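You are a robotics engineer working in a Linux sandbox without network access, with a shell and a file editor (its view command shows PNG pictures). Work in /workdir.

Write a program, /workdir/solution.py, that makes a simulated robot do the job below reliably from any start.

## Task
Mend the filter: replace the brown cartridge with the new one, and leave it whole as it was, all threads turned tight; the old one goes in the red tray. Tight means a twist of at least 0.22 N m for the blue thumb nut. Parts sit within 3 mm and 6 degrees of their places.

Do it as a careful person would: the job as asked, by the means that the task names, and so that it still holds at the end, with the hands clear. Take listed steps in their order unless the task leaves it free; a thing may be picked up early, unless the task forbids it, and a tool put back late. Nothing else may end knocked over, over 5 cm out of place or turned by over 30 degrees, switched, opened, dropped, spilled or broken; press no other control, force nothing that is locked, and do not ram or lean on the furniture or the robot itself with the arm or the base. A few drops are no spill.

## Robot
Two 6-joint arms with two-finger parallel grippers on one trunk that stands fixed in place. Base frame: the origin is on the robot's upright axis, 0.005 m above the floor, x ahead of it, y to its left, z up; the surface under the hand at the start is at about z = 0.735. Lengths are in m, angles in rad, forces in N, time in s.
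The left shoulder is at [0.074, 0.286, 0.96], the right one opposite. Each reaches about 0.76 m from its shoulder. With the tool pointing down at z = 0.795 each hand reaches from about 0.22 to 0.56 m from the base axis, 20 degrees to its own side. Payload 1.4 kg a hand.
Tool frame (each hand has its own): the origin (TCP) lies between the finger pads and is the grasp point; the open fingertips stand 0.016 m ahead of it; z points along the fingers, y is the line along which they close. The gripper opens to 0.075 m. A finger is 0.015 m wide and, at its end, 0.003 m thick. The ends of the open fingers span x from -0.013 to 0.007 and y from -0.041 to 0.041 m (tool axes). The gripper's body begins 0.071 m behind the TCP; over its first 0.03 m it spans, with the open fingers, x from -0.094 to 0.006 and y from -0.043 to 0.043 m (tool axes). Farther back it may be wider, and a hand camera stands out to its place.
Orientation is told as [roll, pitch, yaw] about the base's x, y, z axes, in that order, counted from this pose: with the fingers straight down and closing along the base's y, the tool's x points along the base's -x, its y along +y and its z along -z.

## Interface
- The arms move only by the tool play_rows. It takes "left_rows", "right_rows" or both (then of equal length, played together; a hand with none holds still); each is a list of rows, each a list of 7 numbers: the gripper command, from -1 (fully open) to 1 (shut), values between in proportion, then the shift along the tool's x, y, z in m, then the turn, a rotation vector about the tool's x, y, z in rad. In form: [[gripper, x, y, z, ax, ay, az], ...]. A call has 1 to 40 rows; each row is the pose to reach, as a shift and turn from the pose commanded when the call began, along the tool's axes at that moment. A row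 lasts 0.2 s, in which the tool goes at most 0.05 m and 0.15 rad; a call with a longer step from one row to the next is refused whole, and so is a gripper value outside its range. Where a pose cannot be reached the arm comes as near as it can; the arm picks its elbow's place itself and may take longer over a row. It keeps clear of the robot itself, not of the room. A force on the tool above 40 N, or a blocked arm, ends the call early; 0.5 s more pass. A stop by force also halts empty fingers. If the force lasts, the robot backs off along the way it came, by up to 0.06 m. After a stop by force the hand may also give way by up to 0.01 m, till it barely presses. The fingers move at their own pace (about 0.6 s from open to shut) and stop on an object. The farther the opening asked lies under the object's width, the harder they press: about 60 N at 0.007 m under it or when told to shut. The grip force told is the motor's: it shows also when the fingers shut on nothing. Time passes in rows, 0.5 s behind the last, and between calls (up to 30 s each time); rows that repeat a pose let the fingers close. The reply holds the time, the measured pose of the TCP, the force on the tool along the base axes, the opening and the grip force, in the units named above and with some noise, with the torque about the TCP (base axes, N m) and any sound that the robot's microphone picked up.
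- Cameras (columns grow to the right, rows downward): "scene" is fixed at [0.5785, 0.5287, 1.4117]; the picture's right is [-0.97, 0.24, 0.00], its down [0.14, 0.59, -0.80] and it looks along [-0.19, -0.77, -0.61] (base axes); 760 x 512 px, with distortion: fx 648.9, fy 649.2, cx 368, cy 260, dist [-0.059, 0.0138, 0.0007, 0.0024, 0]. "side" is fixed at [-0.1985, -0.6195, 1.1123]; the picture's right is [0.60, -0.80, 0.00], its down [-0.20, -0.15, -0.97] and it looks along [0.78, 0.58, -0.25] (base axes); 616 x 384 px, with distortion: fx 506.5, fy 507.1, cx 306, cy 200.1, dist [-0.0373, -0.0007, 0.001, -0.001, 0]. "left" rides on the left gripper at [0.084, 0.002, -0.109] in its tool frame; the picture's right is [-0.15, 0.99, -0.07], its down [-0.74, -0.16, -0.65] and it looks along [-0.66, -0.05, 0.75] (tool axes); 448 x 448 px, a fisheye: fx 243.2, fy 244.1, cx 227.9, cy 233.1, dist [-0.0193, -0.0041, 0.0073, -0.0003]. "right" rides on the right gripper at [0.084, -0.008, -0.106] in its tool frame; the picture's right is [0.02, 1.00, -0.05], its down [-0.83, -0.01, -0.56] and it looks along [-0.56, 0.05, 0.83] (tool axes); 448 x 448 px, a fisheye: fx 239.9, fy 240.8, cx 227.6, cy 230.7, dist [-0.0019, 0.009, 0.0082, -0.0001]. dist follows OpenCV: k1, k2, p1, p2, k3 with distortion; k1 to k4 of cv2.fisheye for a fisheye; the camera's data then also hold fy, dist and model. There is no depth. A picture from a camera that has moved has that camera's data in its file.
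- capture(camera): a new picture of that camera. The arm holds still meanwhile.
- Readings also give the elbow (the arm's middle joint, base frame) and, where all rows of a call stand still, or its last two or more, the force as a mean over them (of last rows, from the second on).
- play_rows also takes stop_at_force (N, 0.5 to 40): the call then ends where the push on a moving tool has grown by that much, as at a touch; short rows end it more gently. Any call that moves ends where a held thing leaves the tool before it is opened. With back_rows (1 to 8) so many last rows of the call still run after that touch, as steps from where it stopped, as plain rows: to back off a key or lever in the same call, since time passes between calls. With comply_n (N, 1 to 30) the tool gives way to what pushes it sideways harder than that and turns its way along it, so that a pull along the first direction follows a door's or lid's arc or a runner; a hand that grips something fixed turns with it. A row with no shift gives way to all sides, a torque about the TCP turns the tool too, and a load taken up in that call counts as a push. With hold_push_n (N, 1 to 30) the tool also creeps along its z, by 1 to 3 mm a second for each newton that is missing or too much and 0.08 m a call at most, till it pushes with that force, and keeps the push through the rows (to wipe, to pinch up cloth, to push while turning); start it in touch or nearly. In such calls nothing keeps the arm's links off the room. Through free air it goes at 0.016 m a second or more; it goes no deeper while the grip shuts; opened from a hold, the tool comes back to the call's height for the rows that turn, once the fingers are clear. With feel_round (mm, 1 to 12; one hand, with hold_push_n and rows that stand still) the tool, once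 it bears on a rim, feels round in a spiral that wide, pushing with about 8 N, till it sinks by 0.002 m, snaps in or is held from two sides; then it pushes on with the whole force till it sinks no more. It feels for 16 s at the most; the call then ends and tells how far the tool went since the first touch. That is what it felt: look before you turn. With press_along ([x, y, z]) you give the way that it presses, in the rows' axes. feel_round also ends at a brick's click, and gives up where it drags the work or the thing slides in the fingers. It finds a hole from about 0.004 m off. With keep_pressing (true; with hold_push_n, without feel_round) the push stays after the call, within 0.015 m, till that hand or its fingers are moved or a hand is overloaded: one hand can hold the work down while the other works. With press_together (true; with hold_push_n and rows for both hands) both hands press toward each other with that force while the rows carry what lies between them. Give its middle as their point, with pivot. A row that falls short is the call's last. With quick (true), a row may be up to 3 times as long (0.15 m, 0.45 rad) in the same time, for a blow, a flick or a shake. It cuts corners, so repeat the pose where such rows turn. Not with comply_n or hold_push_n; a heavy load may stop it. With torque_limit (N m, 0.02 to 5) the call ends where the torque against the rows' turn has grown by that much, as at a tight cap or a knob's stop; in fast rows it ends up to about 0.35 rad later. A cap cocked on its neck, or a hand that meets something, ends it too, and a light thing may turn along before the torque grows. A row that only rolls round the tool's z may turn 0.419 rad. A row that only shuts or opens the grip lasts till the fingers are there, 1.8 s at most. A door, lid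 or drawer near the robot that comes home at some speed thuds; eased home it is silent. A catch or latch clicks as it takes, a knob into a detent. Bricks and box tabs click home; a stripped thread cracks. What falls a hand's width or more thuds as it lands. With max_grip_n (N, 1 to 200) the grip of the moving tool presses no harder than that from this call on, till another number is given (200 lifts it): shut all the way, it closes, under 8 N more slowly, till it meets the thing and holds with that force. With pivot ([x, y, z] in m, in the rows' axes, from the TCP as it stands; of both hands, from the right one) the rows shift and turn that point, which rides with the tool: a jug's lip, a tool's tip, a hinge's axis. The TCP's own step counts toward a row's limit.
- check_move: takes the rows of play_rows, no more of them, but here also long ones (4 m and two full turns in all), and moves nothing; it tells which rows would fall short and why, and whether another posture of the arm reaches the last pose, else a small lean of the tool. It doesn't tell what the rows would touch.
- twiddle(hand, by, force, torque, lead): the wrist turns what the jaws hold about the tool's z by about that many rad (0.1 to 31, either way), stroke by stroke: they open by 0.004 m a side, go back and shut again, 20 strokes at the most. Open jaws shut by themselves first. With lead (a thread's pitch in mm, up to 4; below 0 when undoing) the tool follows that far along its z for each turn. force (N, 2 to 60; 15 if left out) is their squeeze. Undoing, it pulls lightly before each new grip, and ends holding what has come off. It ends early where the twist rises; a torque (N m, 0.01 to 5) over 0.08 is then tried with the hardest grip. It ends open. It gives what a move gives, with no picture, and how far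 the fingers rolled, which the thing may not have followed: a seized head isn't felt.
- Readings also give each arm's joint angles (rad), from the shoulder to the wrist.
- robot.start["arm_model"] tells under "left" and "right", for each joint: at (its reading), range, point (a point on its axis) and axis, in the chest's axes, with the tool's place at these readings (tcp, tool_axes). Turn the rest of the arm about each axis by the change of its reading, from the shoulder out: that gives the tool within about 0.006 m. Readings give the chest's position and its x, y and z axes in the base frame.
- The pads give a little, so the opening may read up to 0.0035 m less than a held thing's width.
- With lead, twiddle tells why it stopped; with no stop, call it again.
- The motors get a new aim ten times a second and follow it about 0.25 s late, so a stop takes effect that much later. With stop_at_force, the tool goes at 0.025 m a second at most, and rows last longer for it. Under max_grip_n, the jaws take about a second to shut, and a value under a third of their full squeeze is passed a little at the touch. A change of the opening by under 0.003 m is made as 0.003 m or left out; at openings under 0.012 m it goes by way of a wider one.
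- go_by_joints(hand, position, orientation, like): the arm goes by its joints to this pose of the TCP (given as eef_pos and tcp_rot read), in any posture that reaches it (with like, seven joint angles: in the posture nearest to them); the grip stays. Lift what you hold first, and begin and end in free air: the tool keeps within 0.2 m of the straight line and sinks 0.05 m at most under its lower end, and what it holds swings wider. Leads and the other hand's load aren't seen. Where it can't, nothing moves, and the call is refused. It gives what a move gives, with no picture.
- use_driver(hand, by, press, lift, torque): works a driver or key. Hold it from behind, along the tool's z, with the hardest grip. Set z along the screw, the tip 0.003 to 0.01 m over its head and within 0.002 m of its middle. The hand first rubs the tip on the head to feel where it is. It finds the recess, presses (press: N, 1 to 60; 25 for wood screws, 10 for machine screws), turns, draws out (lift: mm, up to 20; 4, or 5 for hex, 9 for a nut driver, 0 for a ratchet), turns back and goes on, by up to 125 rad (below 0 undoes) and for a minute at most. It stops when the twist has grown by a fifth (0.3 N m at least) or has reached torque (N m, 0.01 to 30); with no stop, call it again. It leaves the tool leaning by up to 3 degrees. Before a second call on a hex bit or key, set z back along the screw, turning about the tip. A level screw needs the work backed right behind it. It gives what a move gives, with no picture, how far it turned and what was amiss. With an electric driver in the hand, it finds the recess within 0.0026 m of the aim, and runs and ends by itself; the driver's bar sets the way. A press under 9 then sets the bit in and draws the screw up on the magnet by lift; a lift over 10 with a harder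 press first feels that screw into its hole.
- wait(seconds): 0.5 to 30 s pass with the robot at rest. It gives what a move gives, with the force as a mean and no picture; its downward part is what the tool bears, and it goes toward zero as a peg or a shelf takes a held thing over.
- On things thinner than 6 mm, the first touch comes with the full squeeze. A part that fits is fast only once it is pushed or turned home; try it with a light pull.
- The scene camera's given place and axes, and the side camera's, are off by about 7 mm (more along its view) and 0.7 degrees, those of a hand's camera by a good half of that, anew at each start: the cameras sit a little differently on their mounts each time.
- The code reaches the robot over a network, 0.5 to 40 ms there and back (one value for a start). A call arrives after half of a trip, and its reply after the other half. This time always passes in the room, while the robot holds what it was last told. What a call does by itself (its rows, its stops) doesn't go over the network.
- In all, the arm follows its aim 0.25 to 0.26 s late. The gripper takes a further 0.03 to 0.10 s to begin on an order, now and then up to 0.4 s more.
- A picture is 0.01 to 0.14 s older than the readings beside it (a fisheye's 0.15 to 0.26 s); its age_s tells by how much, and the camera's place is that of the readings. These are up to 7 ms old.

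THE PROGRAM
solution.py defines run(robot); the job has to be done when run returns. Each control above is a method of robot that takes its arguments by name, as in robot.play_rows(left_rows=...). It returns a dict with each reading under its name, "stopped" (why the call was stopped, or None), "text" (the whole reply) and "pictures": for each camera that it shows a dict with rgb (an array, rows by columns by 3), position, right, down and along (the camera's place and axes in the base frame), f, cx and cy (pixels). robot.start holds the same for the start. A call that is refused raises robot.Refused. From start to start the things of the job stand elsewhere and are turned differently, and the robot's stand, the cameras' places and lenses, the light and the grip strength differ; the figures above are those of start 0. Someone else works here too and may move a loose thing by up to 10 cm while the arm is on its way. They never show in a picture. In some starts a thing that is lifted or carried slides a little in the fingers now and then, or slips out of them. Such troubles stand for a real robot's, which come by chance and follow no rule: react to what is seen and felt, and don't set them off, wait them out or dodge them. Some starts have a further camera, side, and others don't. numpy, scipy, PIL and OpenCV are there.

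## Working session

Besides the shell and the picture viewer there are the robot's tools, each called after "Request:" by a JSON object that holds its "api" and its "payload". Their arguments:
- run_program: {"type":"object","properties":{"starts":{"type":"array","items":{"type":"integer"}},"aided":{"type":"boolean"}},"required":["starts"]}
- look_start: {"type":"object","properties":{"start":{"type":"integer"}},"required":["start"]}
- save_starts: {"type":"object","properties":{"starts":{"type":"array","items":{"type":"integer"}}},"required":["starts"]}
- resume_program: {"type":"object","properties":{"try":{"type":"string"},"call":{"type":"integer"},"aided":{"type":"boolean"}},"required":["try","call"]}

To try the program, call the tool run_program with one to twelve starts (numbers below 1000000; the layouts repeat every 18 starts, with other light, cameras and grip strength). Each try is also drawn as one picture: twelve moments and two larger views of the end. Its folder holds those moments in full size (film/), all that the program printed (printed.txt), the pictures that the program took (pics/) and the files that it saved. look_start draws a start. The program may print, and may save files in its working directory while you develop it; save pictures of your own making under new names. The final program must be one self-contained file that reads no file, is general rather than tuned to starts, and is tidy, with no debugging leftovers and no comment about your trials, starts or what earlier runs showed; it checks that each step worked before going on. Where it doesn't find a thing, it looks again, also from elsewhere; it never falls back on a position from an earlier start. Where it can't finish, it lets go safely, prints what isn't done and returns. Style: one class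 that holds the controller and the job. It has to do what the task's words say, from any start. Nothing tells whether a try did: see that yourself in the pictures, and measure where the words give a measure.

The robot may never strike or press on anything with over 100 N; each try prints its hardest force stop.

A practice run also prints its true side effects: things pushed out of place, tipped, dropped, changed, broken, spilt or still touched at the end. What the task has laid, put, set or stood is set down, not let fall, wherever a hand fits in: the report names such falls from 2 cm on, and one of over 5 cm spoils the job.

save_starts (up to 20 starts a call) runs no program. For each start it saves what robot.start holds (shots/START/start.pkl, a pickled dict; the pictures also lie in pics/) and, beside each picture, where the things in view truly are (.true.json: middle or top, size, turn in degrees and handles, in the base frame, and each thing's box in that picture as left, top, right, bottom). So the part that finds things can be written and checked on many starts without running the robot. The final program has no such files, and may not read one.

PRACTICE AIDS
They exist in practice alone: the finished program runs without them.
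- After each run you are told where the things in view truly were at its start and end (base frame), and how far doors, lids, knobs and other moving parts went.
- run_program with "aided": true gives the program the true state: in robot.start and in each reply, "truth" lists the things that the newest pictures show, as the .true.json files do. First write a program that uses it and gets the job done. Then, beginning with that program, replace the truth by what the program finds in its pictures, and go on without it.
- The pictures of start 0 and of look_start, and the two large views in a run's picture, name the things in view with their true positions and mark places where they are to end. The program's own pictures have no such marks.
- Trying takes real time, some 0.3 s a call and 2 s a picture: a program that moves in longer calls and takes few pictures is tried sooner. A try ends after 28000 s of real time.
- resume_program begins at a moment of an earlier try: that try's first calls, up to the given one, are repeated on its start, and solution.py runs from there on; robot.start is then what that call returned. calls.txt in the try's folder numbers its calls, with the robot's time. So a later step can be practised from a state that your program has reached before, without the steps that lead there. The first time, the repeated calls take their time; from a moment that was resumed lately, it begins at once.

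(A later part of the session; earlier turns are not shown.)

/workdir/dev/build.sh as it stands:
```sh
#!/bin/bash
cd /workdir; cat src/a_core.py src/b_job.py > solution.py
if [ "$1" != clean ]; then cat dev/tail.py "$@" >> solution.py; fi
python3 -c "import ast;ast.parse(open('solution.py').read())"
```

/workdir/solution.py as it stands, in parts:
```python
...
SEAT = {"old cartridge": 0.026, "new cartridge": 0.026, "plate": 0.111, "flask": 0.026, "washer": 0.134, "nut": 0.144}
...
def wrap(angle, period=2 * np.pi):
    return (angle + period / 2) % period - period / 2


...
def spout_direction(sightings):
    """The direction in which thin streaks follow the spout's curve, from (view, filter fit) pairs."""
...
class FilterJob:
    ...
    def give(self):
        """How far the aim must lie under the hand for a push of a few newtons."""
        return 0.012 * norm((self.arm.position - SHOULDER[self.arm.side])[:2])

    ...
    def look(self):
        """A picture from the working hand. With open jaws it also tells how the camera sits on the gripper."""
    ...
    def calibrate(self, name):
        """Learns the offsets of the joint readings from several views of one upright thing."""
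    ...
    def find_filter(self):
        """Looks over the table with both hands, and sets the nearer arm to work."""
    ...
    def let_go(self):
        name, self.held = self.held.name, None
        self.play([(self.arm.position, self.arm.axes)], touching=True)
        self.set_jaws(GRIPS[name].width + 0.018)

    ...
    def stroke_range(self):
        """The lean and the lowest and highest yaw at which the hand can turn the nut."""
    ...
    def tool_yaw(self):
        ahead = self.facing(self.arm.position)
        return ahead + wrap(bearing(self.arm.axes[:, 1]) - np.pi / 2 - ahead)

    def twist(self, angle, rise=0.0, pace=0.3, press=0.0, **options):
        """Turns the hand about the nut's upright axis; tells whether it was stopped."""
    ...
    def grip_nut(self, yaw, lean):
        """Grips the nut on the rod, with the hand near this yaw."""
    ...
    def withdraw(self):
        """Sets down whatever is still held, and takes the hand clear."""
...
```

```bash
cd /workdir && sed -n 330,510p src/a_core.py; python3 -m pyflakes solution.py 2>&1 | head; awk 'length>130' solution.py | wc -l; grep -n "open(\|truth\|pickle\|print(" solution.py
```

```text
    hull = cv2.convexHull(trace(view, shape, position, axes)[1].round().astype(np.int32))
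    cv2.fillConvexPoly(view.clear, hull, 0)
    cv2.polylines(view.clear, [hull], True, 0, 5)


def align(view, shape, position, axes, spread, reaches=(5, 3, 2, 2), usable=None):
    """Refines a pose, whose covariance (shift, turn) is spread, until the outline lies on the picture's edges."""
    prior = np.linalg.inv(spread)
    fit = SimpleNamespace(position=position, axes=axes, quality=0.0, knowledge=np.zeros((6, 6)))
    for reach in reaches:
        points, pixels, normals, materials = trace(view, shape, fit.position, fit.axes)
        seen = sample(view.clear, pixels) > 0.9
        if usable:
            seen &= usable(points, materials)
        if seen.sum() < 10:
            fit.quality = 0.0
            return fit
        points, pixels, normals, materials = points[seen], pixels[seen], normals[seen], materials[seen]
        offsets, contrast = edge_offsets(view, pixels, normals, TINT[materials], reach)
        slopes = ((project(view, points + 1e-5 * np.eye(3)[:, None]) - pixels) * normals).sum(axis=2).T / 1e-5
        slopes = np.c_[slopes, np.cross(points - fit.position, slopes)]
        pull = prior @ np.r_[position - fit.position, rotvec(axes @ fit.axes.T)]
        step = np.zeros(6)
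        for tolerance in (0.6, 0.4, 0.3, 0.25):
            misfit = (offsets - slopes @ step) / (tolerance * reach)
            weighted = slopes * ((np.clip(contrast / 0.12, 0, 1) / (1 + misfit**2) / (0.25 * reach)) ** 2)[:, None]
            fit.knowledge = slopes.T @ weighted
            step = np.linalg.solve(fit.knowledge + prior, weighted.T @ offsets + pull)
        fit.position, fit.axes = fit.position + step[:3], spin(step[3:]) @ fit.axes
        fit.pixels, fit.materials = pixels, materials
        fit.matched = (abs(offsets - slopes @ step) < 0.9) & (contrast > 0.05)
        fit.quality = fit.matched.mean()
    return fit


def scan(view, shape, middle, axes, radius):
    """The best place for a shape on the level plane within a square round middle, and its score from 0 to 1."""
    points, pixels, normals, materials = trace(view, shape, middle, axes)
    pick = slice(None, None, max(1, len(points) // 90))
    points, pixels, normals, materials = points[pick], pixels[pick], normals[pick], materials[pick]
    step = max(1.5 * norm(points - view.eye).mean() / view.focal[0], radius / 60)
    ticks = np.linspace(-radius, radius, 2 * int(radius / step) + 3)
    shifts = np.stack(np.meshgrid(ticks, ticks), axis=-1).reshape(-1, 2)
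    slopes = (project(view, points + 1e-4 * np.eye(3)[:2, None]) - pixels) / 1e-4
    moved = (pixels[:, None] + shifts @ slopes.transpose(1, 0, 2)).astype(np.float32)
    soft_edged = shape is SHAPES["flask"] and not is_upright(axes)
    normals = (4.0 if soft_edged else 1.7) * normals[:, None].astype(np.float32)
    fall = sample(view.log, moved - normals) - sample(view.log, moved + normals)
    votes = np.clip(np.einsum("ijk,ik->ij", fall, TINT[materials]) / 0.25, -0.5, 1)
    weights = np.bincount(materials)[materials] ** -0.5
    seen = sample(view.clear, moved) * weights[:, None] / weights.sum()
    scores = (votes * seen).sum(axis=0) / np.maximum(seen.sum(axis=0), 0.7)
    return middle + np.r_[shifts[scores.argmax()], 0], scores.max()


def spread(shift, turn, axes=np.eye(3)):
    """Covariance of a pose from its standard deviations along and about these axes."""
    frame = np.kron(np.eye(2), axes)
    return frame @ np.diag(np.r_[np.ones(3) * shift, np.ones(3) * turn] ** 2) @ frame.T


def search(view, shape, middle, radius, axes=np.eye(3)):
    """Likely places of a shape within radius of middle, the best first, each with its score."""
    count = int(np.ceil(radius / 0.04))
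    ticks = (2 * np.arange(count) + 1 - count) * radius / count
    tiles = middle + np.array([(x, y, 0) for x in ticks for y in ticks if np.hypot(x, y) < radius + 0.02])
    tiles = tiles[unit(tiles - view.eye) @ view.axes[:, 2] > 0.5]
    return sorted((scan(view, shape, tile, axes, radius / count) for tile in tiles), key=lambda found: -found[1])


def flask_tint(view, middle, axes):
    """How much clear plastic lies in the line of sight to this cross-section of the flask."""
    ring = np.array([0.014 * heading(angle) for angle in np.arange(12) * np.pi / 6])
    return np.median(sample(view.log, project(view, middle + ring @ axes.T)) @ TINT[CLEAR])


def level_grid(middle, radius, step):
    ticks = np.arange(-radius, radius + step / 2, step)
    return middle + np.stack([*np.meshgrid(ticks, ticks), np.zeros((len(ticks), len(ticks)))], axis=-1)


def spout_direction(sightings):
    """The direction in which thin streaks follow the spout's curve, from (view, filter fit) pairs."""
    angles = np.radians(np.arange(0, 360, 2))
    knots = np.arange(len(SPOUT))
    out, high = (np.interp(np.arange(0, knots[-1], 0.25), knots, column) for column in SPOUT.T)
    curves = np.array([out[:, None] * heading(angle) + high[:, None] * UP for angle in angles])
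    votes, counts = 0.0, 0.5
    for view, fit in sightings:
        pixels = project(view, fit.position + curves @ fit.axes.T)
        across = unit(np.gradient(pixels, axis=1))[..., ::-1] * [1, -1]
        across *= 0.004 * view.focal[0] / norm(fit.position + curves - view.eye)[..., None]
        left, right = (sample(view.log, pixels + 2.5 * side * across) for side in (1, -1))
        inner = np.array([sample(view.log, pixels + side * across) for side in (-0.8, -0.4, 0, 0.4, 0.8)])
        streak = np.minimum(norm(inner - left), norm(inner - right)).mean(axis=0) - 0.5 * norm(left - right)
        seen = sample(view.clear, pixels)
        votes, counts = votes + seen * np.clip(streak, 0, 0.12), counts + seen
    return angles[np.sqrt(votes / counts).sum(axis=1).argmax()]


def bare_table(views, middle, things):
    """Points of the table round middle, and how far each lies from an edge or from anything that is not bare table."""
    grid = level_grid(middle, 0.45, 0.01)
    near = abs(norm(grid - middle) - 0.12) < 0.03
    votes, slopes, counts = np.zeros(near.shape), np.zeros((2, *grid.shape)), np.full(near.shape, 0.1)
    for view in views:
        pixels = project(view, grid)
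        seen, colour = sample(view.clear, pixels) > 0.9, sample(cv2.blur(view.log, (3, 3)), pixels)
        if (seen & near).sum() > 30:
            change = colour - np.median(colour[seen & near], axis=0)
            light = change.mean(axis=2)
            alike = (norm(change - light[..., None]) < 0.11 + 0.15 * abs(light)) & (abs(light) < 0.65)
            votes += seen * np.where(alike, 1.0, -0.8)
            seen = cv2.erode(seen.astype(np.uint8), np.ones((3, 3)))
            slopes += seen[..., None] * np.clip(np.gradient(change - 0.65 * light[..., None], axis=(0, 1)), -0.07, 0.07)
            counts += seen
    edges = np.hypot(*norm(slopes)) / counts > 0.052
    bare = (votes > 0) & ~edges
    for way in map(heading, np.radians(np.arange(120, 240, 1.5))):
        steps = ((grid @ way - max(things @ way)) / 0.01).clip(0).astype(int)
        square = norm(way[0] * slopes[1] + way[1] * slopes[0]) > 0.97 * np.hypot(*norm(slopes))
        lengths = np.bincount(steps[edges & square & (steps > 11)], minlength=1)
        if lengths.max() > 25:
            bare &= steps < lengths.argmax()
    room = 0.01 * cv2.distanceTransform(np.pad(bare, 1).astype(np.uint8), cv2.DIST_L2, 5)[1:-1, 1:-1]
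    patches = cv2.connectedComponents((room > 0.025).astype(np.uint8))[1]
    return grid, room * np.isin(patches, patches[near & (patches > 0)])


def red_tray(view, middle, radius):
    """The middle of the red tray's underside, if the view shows most of it within radius of middle."""
    step = 0.004
    grid = level_grid(middle, radius, step)
    pixels = project(view, grid + 0.022 * UP)
    red, green, blue = np.moveaxis(sample(view.log, pixels), -1, 0)
    seen, redness = sample(view.clear, pixels) > 0.9, red - green
    best, tray = 0.25, None
    for least in (0.3, 0.4, 0.5, 0.6, 0.7):
        mask = cv2.morphologyEx((seen & (redness > least) & (green - blue < 1.3 * redness)).astype(np.uint8),
                                cv2.MORPH_OPEN, np.ones((3, 3)))
        mask = cv2.morphologyEx(mask, cv2.MORPH_CLOSE, np.ones((9, 9)))
        for patch in cv2.findContours(mask, cv2.RETR_EXTERNAL, cv2.CHAIN_APPROX_SIMPLE)[0]:
            centre, sides, _ = cv2.minAreaRect(patch)
            if min(sides) * step > 0.1 and max(sides) * step < 0.2:
                inside = cv2.fillPoly(np.zeros_like(mask), [patch], 1)
                around = cv2.dilate(inside, np.ones((15, 15))) - inside
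                if (seen & (around > 0)).sum() > 0.4 * around.sum():
                    contrast = np.median(redness[seen & (inside > 0)]) - np.median(redness[seen & (around > 0)])
                    merit = contrast * cv2.contourArea(patch) / np.prod(sides)
                    if merit > best:
                        best, tray = merit, grid[0, 0] + step * np.r_[centre, 0]
    return tray


def most_seen(sightings, within):
    """Of (merit, place) pairs, how many agree at most, and the best place among those."""
    counts = [sum(norm(place - other) < within for _, other in sightings) for _, place in sightings]
    count, (_, place) = max(zip(counts, sightings), key=lambda entry: (entry[0], entry[1][0]))
    return count, place


def gripper_points(width):
    """Points on the outside of the gripper and its camera, in the tool's frame."""
    z = np.linspace(-0.06, 0.016, 14)
    front = np.interp(z, [-0.05, -0.035, -0.017, 0.016], [-0.09, -0.05, -0.03, -0.006])
    thick = np.interp(z, [-0.06, -0.011, 0.016], [0.026, 0.007, 0.003])
    fingers = [np.c_[0.007 + share * (front - 0.007), side * (width / 2 + layer * thick), z]
               for share in np.linspace(0, 1, 7) for layer in (0, 1) for side in (1, -1)]
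    body = [(x, y, -0.07) for x in np.linspace(-0.094, 0.006, 9) for y in np.linspace(-0.05, 0.05, 9)]
    wrist = [WRIST * [1, 1, 0] + 0.05 * heading(angle) - depth * UP for angle in range(6) for depth in (0.11, 0.15, 0.19)]
    camera = [(x, y, -0.095) for x in np.linspace(0.02, 0.11, 7) for y in (-0.02, 0.0, 0.02)]
    return np.vstack(fingers + [body, wrist, camera])


def clearance(points, posts):
    """The least gap between these points and upright posts (x, y, radius, top)."""
    sideways = norm(points[:, None, :2] - posts[:, :2]) - posts[:, 2]
    return np.maximum(sideways, points[:, [2]] - posts[:, 3]).min()
python3.13: No module named pyflakes
1
1415:                print(f"Trying again, because {trouble}.")
1450:            print("The filter is mended and the old cartridge is in the tray.")
1452:            print(f"Stopped, because {trouble}. Not done: " + "; ".join(label for label, _ in steps) + ".")
```

Request:
{"api": "run_program", "payload": {"starts": [324,325,326,327,328,329,331,332,336,337,340,341]}}

```text
start 324: the program ran to its end; ended at 1069 s after 979 calls; force stops 0; side effects: none; picture: runs/037_start324/film.png
truly, at the start (base frame, m): white filter base middle [0.466, -0.036, 0.813], turned -116.0 degrees; new cartridge middle [0.63, -0.037, 0.778], turned 57.0 degrees; orange pressure plate middle [0.459, -0.021, 0.854], turned -116.0 degrees; clear flask middle [0.459, -0.021, 0.815], turned -116.0 degrees; black sealing washer middle [0.459, -0.021, 0.874], turned -116.0 degrees; blue thumb nut middle [0.459, -0.021, 0.893], turned -18.0 degrees; brown cartridge middle [0.459, -0.021, 0.804], turned -116.0 degrees; scrap top [0.389, -0.24, 0.739], turned 79.0 degrees; red tray middle [0.389, -0.24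, 0.749], turned 79.0 degrees; binder clip middle [0.255, -0.085, 0.744], turned -87.0 degrees
truly, at the end (base frame, m): white filter base middle [0.457, -0.042, 0.813], turned -124.0 degrees; new cartridge middle [0.453, -0.026, 0.804], turned 87.0 degrees; orange pressure plate middle [0.452, -0.026, 0.854], turned -147.0 degrees; clear flask middle [0.452, -0.027, 0.815], turned -114.0 degrees; black sealing washer middle [0.453, -0.026, 0.874], turned -97.0 degrees; blue thumb nut middle [0.452, -0.026, 0.892], turned -35.0 degrees; brown cartridge middle [0.386, -0.244, 0.782], turned 170.0 degrees; scrap top [0.389, -0.24, 0.739], turned 79.0 degrees; red tray middle [0.389, -0.24, 0.749], turned 79.0 degrees
Trying again, because the plate slipped out of the fingers.
The filter is mended and the old cartridge is in the tray.

start 325: the program ran to its end; ended at 884 s after 789 calls; force stops 0; side effects: none; picture: runs/037_start325/film.png
truly, at the start (base frame, m): white filter base middle [0.384, 0.216, 0.815], turned -77.0 degrees; new cartridge middle [0.407, 0.353, 0.78], turned -118.0 degrees; orange pressure plate middle [0.369, 0.224, 0.857], turned -77.0 degrees; clear flask middle [0.369, 0.224, 0.818], turned -77.0 degrees; black sealing washer middle [0.369, 0.224, 0.877], turned -77.0 degrees; blue thumb nut middle [0.369, 0.224, 0.895], turned 134.0 degrees; brown cartridge middle [0.369, 0.224, 0.806], turned -77.0 degrees; scrap top [0.502, -0.17, 0.742], turned -93.0 degrees; red tray middle [0.502, -0.17, 0.752], turned -93.0 degrees; binder clip middle [0.21, 0.104, 0.746], turned -48.0 degrees
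truly, at the end (base frame, m): white filter base middle [0.383, 0.214, 0.815], turned -78.0 degrees; new cartridge middle [0.369, 0.222, 0.806], turned -163.0 degrees; orange pressure plate middle [0.368, 0.223, 0.857], turned -81.0 degrees; clear flask middle [0.367, 0.223, 0.818], turned -78.0 degrees; black sealing washer middle [0.368, 0.223, 0.877], turned -87.0 degrees; blue thumb nut middle [0.368, 0.223, 0.895], turned -63.0 degrees; brown cartridge middle [0.501, -0.172, 0.784], turned -115.0 degrees; scrap top [0.502, -0.17, 0.742], turned -93.0 degrees
The filter is mended and the old cartridge is in the tray.

start 326: the program ran to its end; ended at 1066 s after 926 calls; force stops 0; side effects: none; picture: runs/037_start326/film.png
truly, at the start (base frame, m): white filter base middle [0.452, 0.362, 0.808], turned -47.0 degrees; new cartridge middle [0.424, 0.575, 0.773], turned -60.0 degrees; orange pressure plate middle [0.435, 0.362, 0.849], turned -47.0 degrees; clear flask middle [0.435, 0.362, 0.81], turned -47.0 degrees; black sealing washer middle [0.435, 0.362, 0.869], turned -47.0 degrees; blue thumb nut middle [0.435, 0.362, 0.887], turned -47.0 degrees; brown cartridge middle [0.435, 0.362, 0.799], turned -47.0 degrees; scrap top [0.525, 0.159, 0.734], turned 41.0 degrees; binder clip middle [0.216, 0.202, 0.746], turned 158.0 degrees; red tray middle [0.525, 0.159, 0.744], turned 41.0 degrees
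truly, at the end (base frame, m): white filter base middle [0.452, 0.362, 0.808], turned -47.0 degrees; new cartridge middle [0.436, 0.362, 0.799], turned -93.0 degrees; orange pressure plate middle [0.434, 0.362, 0.849], turned -63.0 degrees; clear flask middle [0.435, 0.362, 0.81], turned -46.0 degrees; black sealing washer middle [0.435, 0.362, 0.869], turned -47.0 degrees; blue thumb nut middle [0.435, 0.362, 0.887], turned 91.0 degrees; brown cartridge middle [0.524, 0.161, 0.777], turned -129.0 degrees; scrap top [0.525, 0.158, 0.734], turned 41.0 degrees; binder clip middle [0.216, 0.202, 0.746], turned 158.0 degrees
Trying again, because the flask slipped out of the fingers.
Trying again, because the flask slipped out of the fingers.
The filter is mended and the old cartridge is in the tray.

start 327: the program ran to its end; ended at 1141 s after 997 calls; force stops 0; side effects: none; picture: runs/037_start327/film.png
truly, at the start (base frame, m): white filter base middle [0.529, 0.294, 0.811], turned -131.0 degrees; new cartridge middle [0.508, 0.426, 0.776], turned -22.0 degrees; orange pressure plate middle [0.526, 0.311, 0.852], turned -131.0 degrees; clear flask middle [0.526, 0.311, 0.813], turned -131.0 degrees; black sealing washer middle [0.526, 0.311, 0.872], turned -131.0 degrees; blue thumb nut middle [0.526, 0.311, 0.89], turned -131.0 degrees; brown cartridge middle [0.526, 0.311, 0.802], turned -131.0 degrees; scrap top [0.525, -0.111, 0.737], turned -104.0 degrees; red tray middle [0.525, -0.111, 0.747], turned -104.0 degrees; binder clip middle [0.181, 0.247, 0.742], turned -72.0 degrees
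truly, at the end (base frame, m): white filter base middle [0.529, 0.294, 0.811], turned -131.0 degrees; new cartridge middle [0.527, 0.311, 0.802], turned -97.0 degrees; orange pressure plate middle [0.526, 0.311, 0.852], turned -133.0 degrees; clear flask middle [0.527, 0.31, 0.813], turned -133.0 degrees; black sealing washer middle [0.527, 0.311, 0.872], turned -133.0 degrees; blue thumb nut middle [0.527, 0.311, 0.89], turned -117.0 degrees; brown cartridge middle [0.521, -0.11, 0.78], turned -145.0 degrees; scrap top [0.525, -0.111, 0.737], turned -104.0 degrees; binder clip middle [0.181, 0.247, 0.742], turned -72.0 degrees
Trying again, because the new cartridge slipped out of the fingers.
The filter is mended and the old cartridge is in the tray.

start 328: the program ran to its end; ended at 854 s after 768 calls; force stops 0; side effects: none; picture: runs/037_start328/film.png
truly, at the start (base frame, m): white filter base middle [0.461, 0.221, 0.817], turned 16.0 degrees; new cartridge middle [0.535, 0.464, 0.782], turned -100.0 degrees; orange pressure plate middle [0.454, 0.206, 0.858], turned 16.0 degrees; clear flask middle [0.454, 0.206, 0.819], turned 16.0 degrees; black sealing washer middle [0.454, 0.206, 0.878], turned 16.0 degrees; blue thumb nut middle [0.454, 0.206, 0.897], turned 154.0 degrees; brown cartridge middle [0.454, 0.206, 0.808], turned 16.0 degrees; scrap top [0.514, -0.124, 0.743], turned -83.0 degrees; red tray middle [0.514, -0.124, 0.753], turned -83.0 degrees; binder clip middle [0.169, 0.195, 0.748], turned -60.0 degrees; leaflet middle [0.71, 0.196, 0.872], turned -84.0 degrees
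truly, at the end (base frame, m): white filter base middle [0.462, 0.221, 0.817], turned 11.0 degrees; new cartridge middle [0.454, 0.206, 0.808], turned -137.0 degrees; orange pressure plate middle [0.455, 0.207, 0.858], turned 12.0 degrees; clear flask middle [0.454, 0.206, 0.819], turned 10.0 degrees; black sealing washer middle [0.455, 0.207, 0.878], turned 14.0 degrees; blue thumb nut middle [0.454, 0.207, 0.896], turned 118.0 degrees; brown cartridge middle [0.507, -0.12, 0.786], turned -16.0 degrees; scrap top [0.514, -0.124, 0.743], turned -83.0 degrees; binder clip middle [0.169, 0.195, 0.748], turned -60.0 degrees
The filter is mended and the old cartridge is in the tray.

start 329: the program ran to its end; ended at 1155 s after 1069 calls; force stops 0; side effects: none; picture: runs/037_start329/film.png
truly, at the start (base frame, m): white filter base middle [0.571, 0.256, 0.815], turned -57.0 degrees; new cartridge middle [0.526, 0.53, 0.78], turned 145.0 degrees; orange pressure plate middle [0.555, 0.258, 0.856], turned -57.0 degrees; clear flask middle [0.555, 0.258, 0.817], turned -57.0 degrees; black sealing washer middle [0.555, 0.258, 0.876], turned -57.0 degrees; blue thumb nut middle [0.555, 0.258, 0.896], turned -116.0 degrees; brown cartridge middle [0.555, 0.258, 0.806], turned -57.0 degrees; scrap top [0.518, 0.052, 0.741], turned 75.0 degrees; binder clip middle [0.262, 0.211, 0.746], turned -93.0 degrees; red tray middle [0.518, 0.052, 0.751], turned 75.0 degrees
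truly, at the end (base frame, m): white filter base middle [0.57, 0.254, 0.815], turned -54.0 degrees; new cartridge middle [0.555, 0.255, 0.806], turned 112.0 degrees; orange pressure plate middle [0.553, 0.255, 0.856], turned -53.0 degrees; clear flask middle [0.554, 0.254, 0.817], turned -50.0 degrees; black sealing washer middle [0.554, 0.255, 0.876], turned -52.0 degrees; blue thumb nut middle [0.554, 0.255, 0.894], turned -31.0 degrees; brown cartridge middle [0.509, 0.051, 0.784], turned -77.0 degrees; scrap top [0.518, 0.052, 0.741], turned 75.0 degrees; binder clip middle [0.262, 0.211, 0.746], turned -93.0 degrees
The filter is mended and the old cartridge is in the tray.

start 331: the program ran to its end; ended at 1004 s after 881 calls; force stops 0; side effects: none; picture: runs/037_start331/film.png
truly, at the start (base frame, m): white filter base middle [0.522, 0.332, 0.808], turned -115.0 degrees; new cartridge middle [0.349, 0.531, 0.773], turned 56.0 degrees; orange pressure plate middle [0.515, 0.347, 0.849], turned -115.0 degrees; clear flask middle [0.515, 0.347, 0.81], turned -115.0 degrees; black sealing washer middle [0.515, 0.347, 0.869], turned -115.0 degrees; blue thumb nut middle [0.515, 0.347, 0.887], turned -115.0 degrees; brown cartridge middle [0.515, 0.347, 0.799], turned -115.0 degrees; scrap top [0.506, -0.071, 0.734], turned -76.0 degrees; red tray middle [0.506, -0.071, 0.744], turned -76.0 degrees; binder clip middle [0.163, 0.195, 0.739], turned -15.0 degrees
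truly, at the end (base frame, m): white filter base middle [0.522, 0.332, 0.808], turned -115.0 degrees; new cartridge middle [0.515, 0.347, 0.799], turned -27.0 degrees; orange pressure plate middle [0.515, 0.347, 0.849], turned -117.0 degrees; clear flask middle [0.515, 0.348, 0.81], turned -110.0 degrees; black sealing washer middle [0.515, 0.347, 0.869], turned -107.0 degrees; blue thumb nut middle [0.515, 0.347, 0.887], turned 27.0 degrees; brown cartridge middle [0.504, -0.072, 0.777], turned -130.0 degrees; scrap top [0.506, -0.071, 0.734], turned -76.0 degrees
The filter is mended and the old cartridge is in the tray.

start 332: the program ran to its end; ended at 892 s after 799 calls; force stops 0; side effects: none; picture: runs/037_start332/film.png
truly, at the start (base frame, m): white filter base middle [0.436, 0.29, 0.823], turned -137.0 degrees; new cartridge middle [0.696, 0.281, 0.788], turned 141.0 degrees; orange pressure plate middle [0.435, 0.307, 0.864], turned -137.0 degrees; clear flask middle [0.435, 0.307, 0.825], turned -137.0 degrees; black sealing washer middle [0.435, 0.307, 0.884], turned -137.0 degrees; blue thumb nut middle [0.435, 0.307, 0.903], turned -115.0 degrees; brown cartridge middle [0.435, 0.307, 0.814], turned -137.0 degrees; scrap top [0.502, -0.007, 0.749], turned -137.0 degrees; binder clip middle [0.233, 0.182, 0.754], turned -108.0 degrees; red tray middle [0.502, -0.007, 0.759], turned -137.0 degrees
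truly, at the end (base frame, m): white filter base middle [0.436, 0.29, 0.823], turned -137.0 degrees; new cartridge middle [0.436, 0.307, 0.814], turned -137.0 degrees; orange pressure plate middle [0.435, 0.307, 0.864], turned -139.0 degrees; clear flask middle [0.436, 0.307, 0.825], turned -141.0 degrees; black sealing washer middle [0.436, 0.307, 0.884], turned -139.0 degrees; blue thumb nut middle [0.435, 0.307, 0.902], turned -166.0 degrees; brown cartridge middle [0.501, -0.007, 0.792], turned 129.0 degrees; scrap top [0.502, -0.007, 0.749], turned -137.0 degrees; binder clip middle [0.233, 0.182, 0.754], turned -108.0 degrees
The filter is mended and the old cartridge is in the tray.

start 336: the program ran to its end; ended at 919 s after 811 calls; force stops 0; side effects: none; picture: runs/037_start336/film.png
truly, at the start (base frame, m): white filter base middle [0.468, 0.324, 0.814], turned -120.0 degrees; new cartridge middle [0.562, 0.144, 0.779], turned 72.0 degrees; orange pressure plate middle [0.462, 0.34, 0.855], turned -120.0 degrees; clear flask middle [0.462, 0.34, 0.816], turned -120.0 degrees; black sealing washer middle [0.462, 0.34, 0.875], turned -120.0 degrees; blue thumb nut middle [0.462, 0.34, 0.894], turned 71.0 degrees; brown cartridge middle [0.462, 0.34, 0.805], turned -120.0 degrees; scrap top [0.466, -0.189, 0.74], turned -77.0 degrees; red tray middle [0.466, -0.189, 0.75], turned -77.0 degrees; binder clip middle [0.249, 0.144, 0.745], turned -42.0 degrees
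truly, at the end (base frame, m): white filter base middle [0.464, 0.321, 0.814], turned -123.0 degrees; new cartridge middle [0.46, 0.338, 0.805], turned 152.0 degrees; orange pressure plate middle [0.46, 0.337, 0.855], turned -122.0 degrees; clear flask middle [0.46, 0.337, 0.816], turned -115.0 degrees; black sealing washer middle [0.46, 0.337, 0.875], turned -123.0 degrees; blue thumb nut middle [0.46, 0.337, 0.893], turned 26.0 degrees; brown cartridge middle [0.464, -0.186, 0.783], turned -148.0 degrees; scrap top [0.466, -0.189, 0.74], turned -77.0 degrees
The filter is mended and the old cartridge is in the tray.

start 337: the program ran to its end; ended at 965 s after 838 calls; force stops 0; side effects: none; picture: runs/037_start337/film.png
truly, at the start (base frame, m): white filter base middle [0.49, 0.226, 0.809], turned -23.0 degrees; new cartridge middle [0.501, 0.426, 0.774], turned 177.0 degrees; orange pressure plate middle [0.475, 0.219, 0.85], turned -23.0 degrees; clear flask middle [0.475, 0.219, 0.811], turned -23.0 degrees; black sealing washer middle [0.475, 0.219, 0.87], turned -23.0 degrees; blue thumb nut middle [0.475, 0.219, 0.888], turned 124.0 degrees; brown cartridge middle [0.475, 0.219, 0.8], turned -23.0 degrees; scrap top [0.489, -0.186, 0.735], turned -107.0 degrees; binder clip middle [0.258, 0.129, 0.74], turned -40.0 degrees; red tray middle [0.489, -0.186, 0.745], turned -107.0 degrees
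truly, at the end (base frame, m): white filter base middle [0.487, 0.221, 0.809], turned -29.0 degrees; new cartridge middle [0.472, 0.215, 0.8], turned 173.0 degrees; orange pressure plate middle [0.472, 0.215, 0.85], turned -25.0 degrees; clear flask middle [0.472, 0.215, 0.811], turned -32.0 degrees; black sealing washer middle [0.471, 0.214, 0.87], turned -38.0 degrees; blue thumb nut middle [0.471, 0.215, 0.888], turned 126.0 degrees; brown cartridge middle [0.48, -0.176, 0.778], turned -60.0 degrees; scrap top [0.489, -0.186, 0.735], turned -107.0 degrees
The filter is mended and the old cartridge is in the tray.

start 340: the program ran to its end; ended at 873 s after 788 calls; force stops 0; side effects: none; picture: runs/037_start340/film.png
truly, at the start (base frame, m): white filter base middle [0.46, 0.177, 0.82], turned -75.0 degrees; new cartridge middle [0.409, 0.416, 0.785], turned -160.0 degrees; orange pressure plate middle [0.445, 0.184, 0.862], turned -75.0 degrees; clear flask middle [0.445, 0.184, 0.823], turned -75.0 degrees; black sealing washer middle [0.445, 0.184, 0.882], turned -75.0 degrees; blue thumb nut middle [0.445, 0.184, 0.901], turned -49.0 degrees; brown cartridge middle [0.445, 0.184, 0.811], turned -75.0 degrees; scrap top [0.546, -0.155, 0.747], turned -99.0 degrees; red tray middle [0.546, -0.155, 0.757], turned -99.0 degrees; binder clip middle [0.264, 0.268, 0.751], turned -79.0 degrees
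truly, at the end (base frame, m): white filter base middle [0.456, 0.173, 0.82], turned -79.0 degrees; new cartridge middle [0.442, 0.181, 0.811], turned 149.0 degrees; orange pressure plate middle [0.442, 0.181, 0.862], turned -86.0 degrees; clear flask middle [0.442, 0.182, 0.823], turned -79.0 degrees; black sealing washer middle [0.442, 0.181, 0.882], turned -78.0 degrees; blue thumb nut middle [0.442, 0.182, 0.9], turned -62.0 degrees; brown cartridge middle [0.557, -0.156, 0.789], turned -103.0 degrees; scrap top [0.546, -0.155, 0.747], turned -99.0 degrees; binder clip middle [0.264, 0.268, 0.751], turned -79.0 degrees
The filter is mended and the old cartridge is in the tray.

start 341: the program ran to its end; ended at 925 s after 818 calls; force stops 0; side effects: none; picture: runs/037_start341/film.png
truly, at the start (base frame, m): white filter base middle [0.433, 0.431, 0.811], turned -129.0 degrees; new cartridge middle [0.45, 0.591, 0.776], turned 88.0 degrees; orange pressure plate middle [0.43, 0.447, 0.853], turned -129.0 degrees; clear flask middle [0.43, 0.447, 0.814], turned -129.0 degrees; black sealing washer middle [0.43, 0.447, 0.873], turned -129.0 degrees; blue thumb nut middle [0.43, 0.447, 0.891], turned 2.0 degrees; brown cartridge middle [0.43, 0.447, 0.802], turned -129.0 degrees; scrap top [0.436, 0.209, 0.738], turned -103.0 degrees
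truly, at the end (base frame, m): white filter base middle [0.433, 0.43, 0.811], turned -128.0 degrees; new cartridge middle [0.43, 0.447, 0.802], turned 103.0 degrees; orange pressure plate middle [0.43, 0.447, 0.853], turned -79.0 degrees; clear flask middle [0.431, 0.447, 0.814], turned -129.0 degrees; black sealing washer middle [0.43, 0.447, 0.873], turned -129.0 degrees; blue thumb nut middle [0.43, 0.447, 0.891], turned -41.0 degrees; brown cartridge middle [0.434, 0.207, 0.78], turned 165.0 degrees; scrap top [0.436, 0.209, 0.738], turned -103.0 degrees
The filter is mended and the old cartridge is in the tray.
```

```bash
cd /workdir && rm -rf src_v037 && cp -r src src_v037 && cp solution.py src_v037/ && cat > dev/x11.py <<'E'

def _rel(job):
    job.look(); t=_S.truth; return t['nut']['yaw']-t['filter']['yaw'], t['filter']['yaw']
def _main(job):
    job.stack={n:h for n,h in SEAT.items() if n!='old cartridge'}
    job.find_filter(); job.spout=spout_direction(job.calibrate('filter'))
    lean,low,high=job.stroke_range(); mid=(low+high)/2; out=[]
    job.grip_nut(mid-0.4,lean); ref=_rel(job)[0]
    job.twist(np.radians(55),pace=0.11,press=1.5*job.give())
    y=job.tool_yaw(); job.let_go(); job.grip_nut(y,lean); b0=_rel(job)[1]; m=0
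    for i in range(45):
        job.twist(-0.05-0.1*m,pace=0.11); m=max(m,job.arm.twist); z=job.arm.twist
        r,b=_rel(job); r=wrap(r-ref,360); out.append('%d:%.2f'%(r,z)+('(b%d)'%(b-b0) if abs(b-b0)>=1 else ''))
        if r<=-1 or abs(b-b0)>=3 or job.tool_yaw()<low: break
    print('deg before final:Mz',' '.join(out))
    job.let_go(); job.withdraw()
E
dev/build.sh dev/x11.py; for s in 324 337 328 332; do tail -1 runs/037_start$s/calls.txt; done
```

```text
979 1069.3 s play_rows
838 964.6 s play_rows
768 854.0 s play_rows
799 892.4 s play_rows
```

View /workdir/runs/037_start326/film.png

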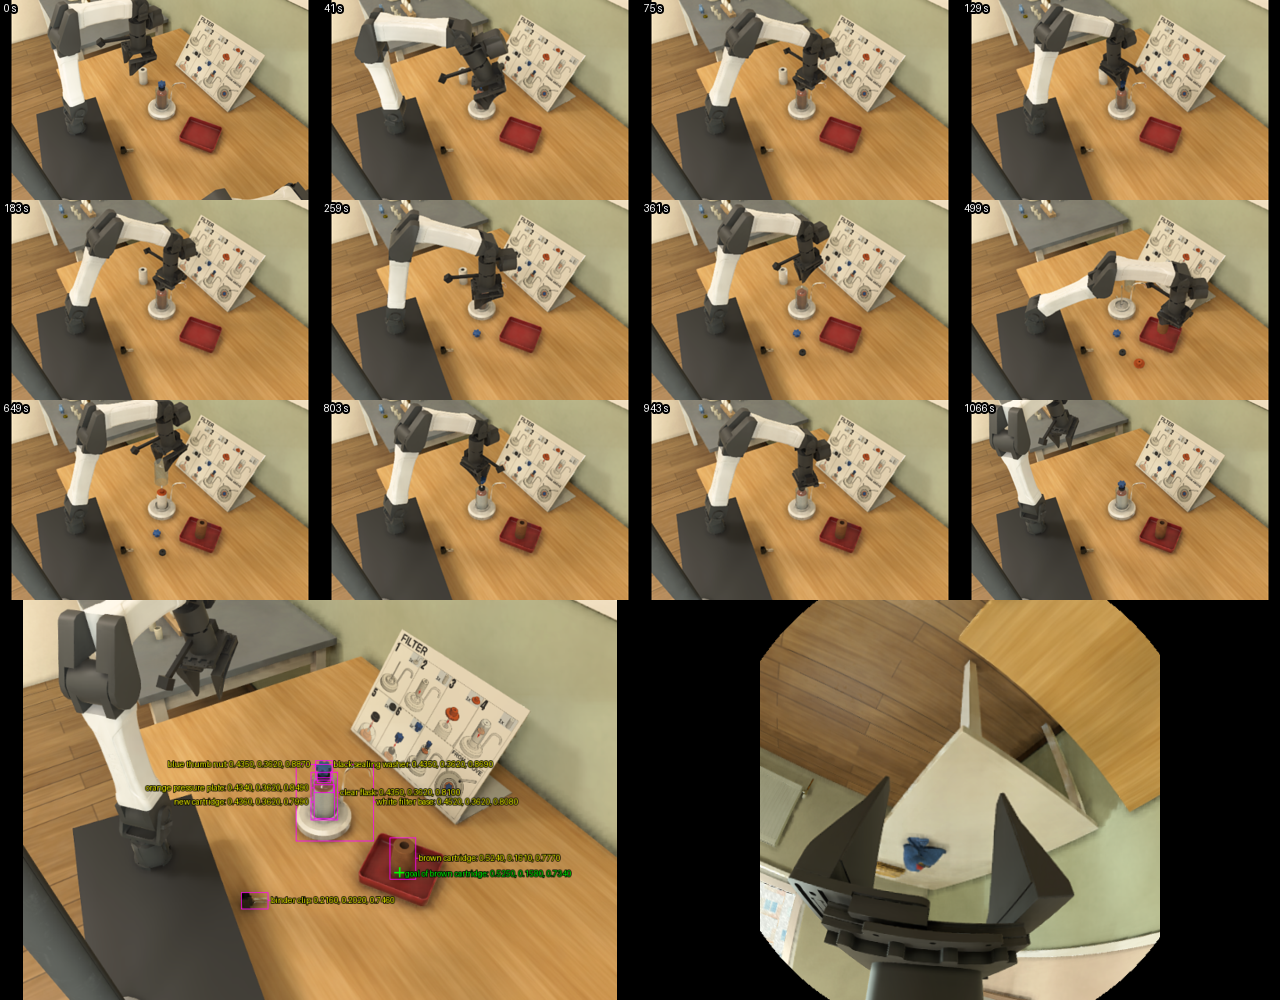

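Request:
{"api": "resume_program", "payload": {"try": "037_start324", "call": 979, "aided": true}}

```text
start 324: the program ran to its end; ended at 1152 s after 87 calls; force stops 0; side effects: none; picture: runs/038_start324/film.png
truly, at the start (base frame, m): white filter base middle [0.466, -0.036, 0.813], turned -116.0 degrees; new cartridge middle [0.63, -0.037, 0.778], turned 57.0 degrees; orange pressure plate middle [0.459, -0.021, 0.854], turned -116.0 degrees; clear flask middle [0.459, -0.021, 0.815], turned -116.0 degrees; black sealing washer middle [0.459, -0.021, 0.874], turned -116.0 degrees; blue thumb nut middle [0.459, -0.021, 0.893], turned -18.0 degrees; brown cartridge middle [0.459, -0.021, 0.804], turned -116.0 degrees; scrap top [0.389, -0.24, 0.739], turned 79.0 degrees; red tray middle [0.389, -0.24, 0.749], turned 79.0 degrees; binder clip middle [0.255, -0.085, 0.744], turned -87.0 degrees
truly, at the end (base frame, m): white filter base middle [0.456, -0.042, 0.813], turned -125.0 degrees; new cartridge middle [0.453, -0.026, 0.804], turned 86.0 degrees; orange pressure plate middle [0.452, -0.026, 0.854], turned -148.0 degrees; clear flask middle [0.452, -0.027, 0.815], turned -114.0 degrees; black sealing washer middle [0.453, -0.026, 0.874], turned -97.0 degrees; blue thumb nut middle [0.452, -0.026, 0.892], turned -38.0 degrees; brown cartridge middle [0.386, -0.244, 0.782], turned 170.0 degrees; scrap top [0.389, -0.24, 0.739], turned 79.0 degrees; red tray middle [0.389, -0.24, 0.749], turned 79.0 degrees
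deg before final:Mz 56:0.04 53:0.06 50:0.06 47:0.05 44:0.07 41:0.05 38:0.03 36:0.10 33:0.07 30:0.11 28:0.14 25:0.13 23:0.18 20:0.23 17:0.32 14:0.26 11:0.28 8:0.39 6:0.42 3:0.50 0:0.53 -2:0.52
```

Request:
{"api": "resume_program", "payload": {"try": "037_start337", "call": 838, "aided": true}}

```text
start 337: the program ran to its end; ended at 1051 s after 88 calls; force stops 0; side effects: none; picture: runs/039_start337/film.png
truly, at the start (base frame, m): white filter base middle [0.49, 0.226, 0.809], turned -23.0 degrees; new cartridge middle [0.501, 0.426, 0.774], turned 177.0 degrees; orange pressure plate middle [0.475, 0.219, 0.85], turned -23.0 degrees; clear flask middle [0.475, 0.219, 0.811], turned -23.0 degrees; black sealing washer middle [0.475, 0.219, 0.87], turned -23.0 degrees; blue thumb nut middle [0.475, 0.219, 0.888], turned 124.0 degrees; brown cartridge middle [0.475, 0.219, 0.8], turned -23.0 degrees; scrap top [0.489, -0.186, 0.735], turned -107.0 degrees; binder clip middle [0.258, 0.129, 0.74], turned -40.0 degrees; red tray middle [0.489, -0.186, 0.745], turned -107.0 degrees
truly, at the end (base frame, m): white filter base middle [0.488, 0.223, 0.809], turned -33.0 degrees; new cartridge middle [0.472, 0.219, 0.8], turned 169.0 degrees; orange pressure plate middle [0.472, 0.219, 0.85], turned -29.0 degrees; clear flask middle [0.473, 0.219, 0.811], turned -36.0 degrees; black sealing washer middle [0.472, 0.218, 0.87], turned -43.0 degrees; blue thumb nut middle [0.472, 0.219, 0.888], turned 130.0 degrees; brown cartridge middle [0.48, -0.176, 0.778], turned -60.0 degrees; scrap top [0.489, -0.186, 0.735], turned -107.0 degrees
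deg before final:Mz 52:0.08 49:0.07 46:0.06 43:0.02 40:0.12 37:0.05 34:0.14 31:0.12 29:0.14 26:0.14 24:0.14 21:0.15 19:0.23 17:0.21 14:0.31 12:0.28 11:0.23(b-2) 9:0.26(b-2) 8:0.27(b-4)
```

Request:
{"api": "resume_program", "payload": {"try": "037_start328", "call": 768, "aided": true}}

```text
start 328: the program ran to its end; ended at 946 s after 102 calls; force stops 0; side effects: none; picture: runs/040_start328/film.png
truly, at the start (base frame, m): white filter base middle [0.461, 0.221, 0.817], turned 16.0 degrees; new cartridge middle [0.535, 0.464, 0.782], turned -100.0 degrees; orange pressure plate middle [0.454, 0.206, 0.858], turned 16.0 degrees; clear flask middle [0.454, 0.206, 0.819], turned 16.0 degrees; black sealing washer middle [0.454, 0.206, 0.878], turned 16.0 degrees; blue thumb nut middle [0.454, 0.206, 0.897], turned 154.0 degrees; brown cartridge middle [0.454, 0.206, 0.808], turned 16.0 degrees; scrap top [0.514, -0.124, 0.743], turned -83.0 degrees; red tray middle [0.514, -0.124, 0.753], turned -83.0 degrees; binder clip middle [0.169, 0.195, 0.748], turned -60.0 degrees; leaflet middle [0.71, 0.196, 0.872], turned -84.0 degrees
truly, at the end (base frame, m): white filter base middle [0.463, 0.222, 0.817], turned 8.0 degrees; new cartridge middle [0.454, 0.208, 0.808], turned -139.0 degrees; orange pressure plate middle [0.454, 0.208, 0.858], turned 10.0 degrees; clear flask middle [0.454, 0.208, 0.819], turned 8.0 degrees; black sealing washer middle [0.455, 0.208, 0.878], turned 11.0 degrees; blue thumb nut middle [0.454, 0.208, 0.896], turned 114.0 degrees; brown cartridge middle [0.507, -0.12, 0.786], turned -16.0 degrees; scrap top [0.514, -0.124, 0.743], turned -83.0 degrees
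deg before final:Mz 50:0.06 47:0.05 45:0.03 42:0.06 40:0.12 37:0.12 35:0.19 32:0.14 30:0.21 28:0.19 25:0.18 23:0.21 21:0.26 19:0.28 17:0.34 15:0.38 13:0.41 12:0.44(b-1) 10:0.49(b-1) 8:0.46(b-1) 6:0.47(b-1) 4:0.40(b-1) 2:0.54(b-1) 2:0.53(b-2) 0:0.44(b-2) -1:0.56(b-3)
```

```bash
cd /workdir && dev/build.sh clean && md5sum solution.py runs/037_start324/solution.py src_v037/solution.py && python3 -c "import solution; print(solution.run)" && grep -c "^class " solution.py; grep -n "open(\|truth\|pickle" solution.py; tail -5 solution.py
```

```text
ed461de5a512385ab846c48ec031d789  solution.py
ed461de5a512385ab846c48ec031d789  runs/037_start324/solution.py
ed461de5a512385ab846c48ec031d789  src_v037/solution.py
<function run at 0x7fcb23440220>
1
            self.withdraw()


def run(robot):
    FilterJob(robot).run()
```

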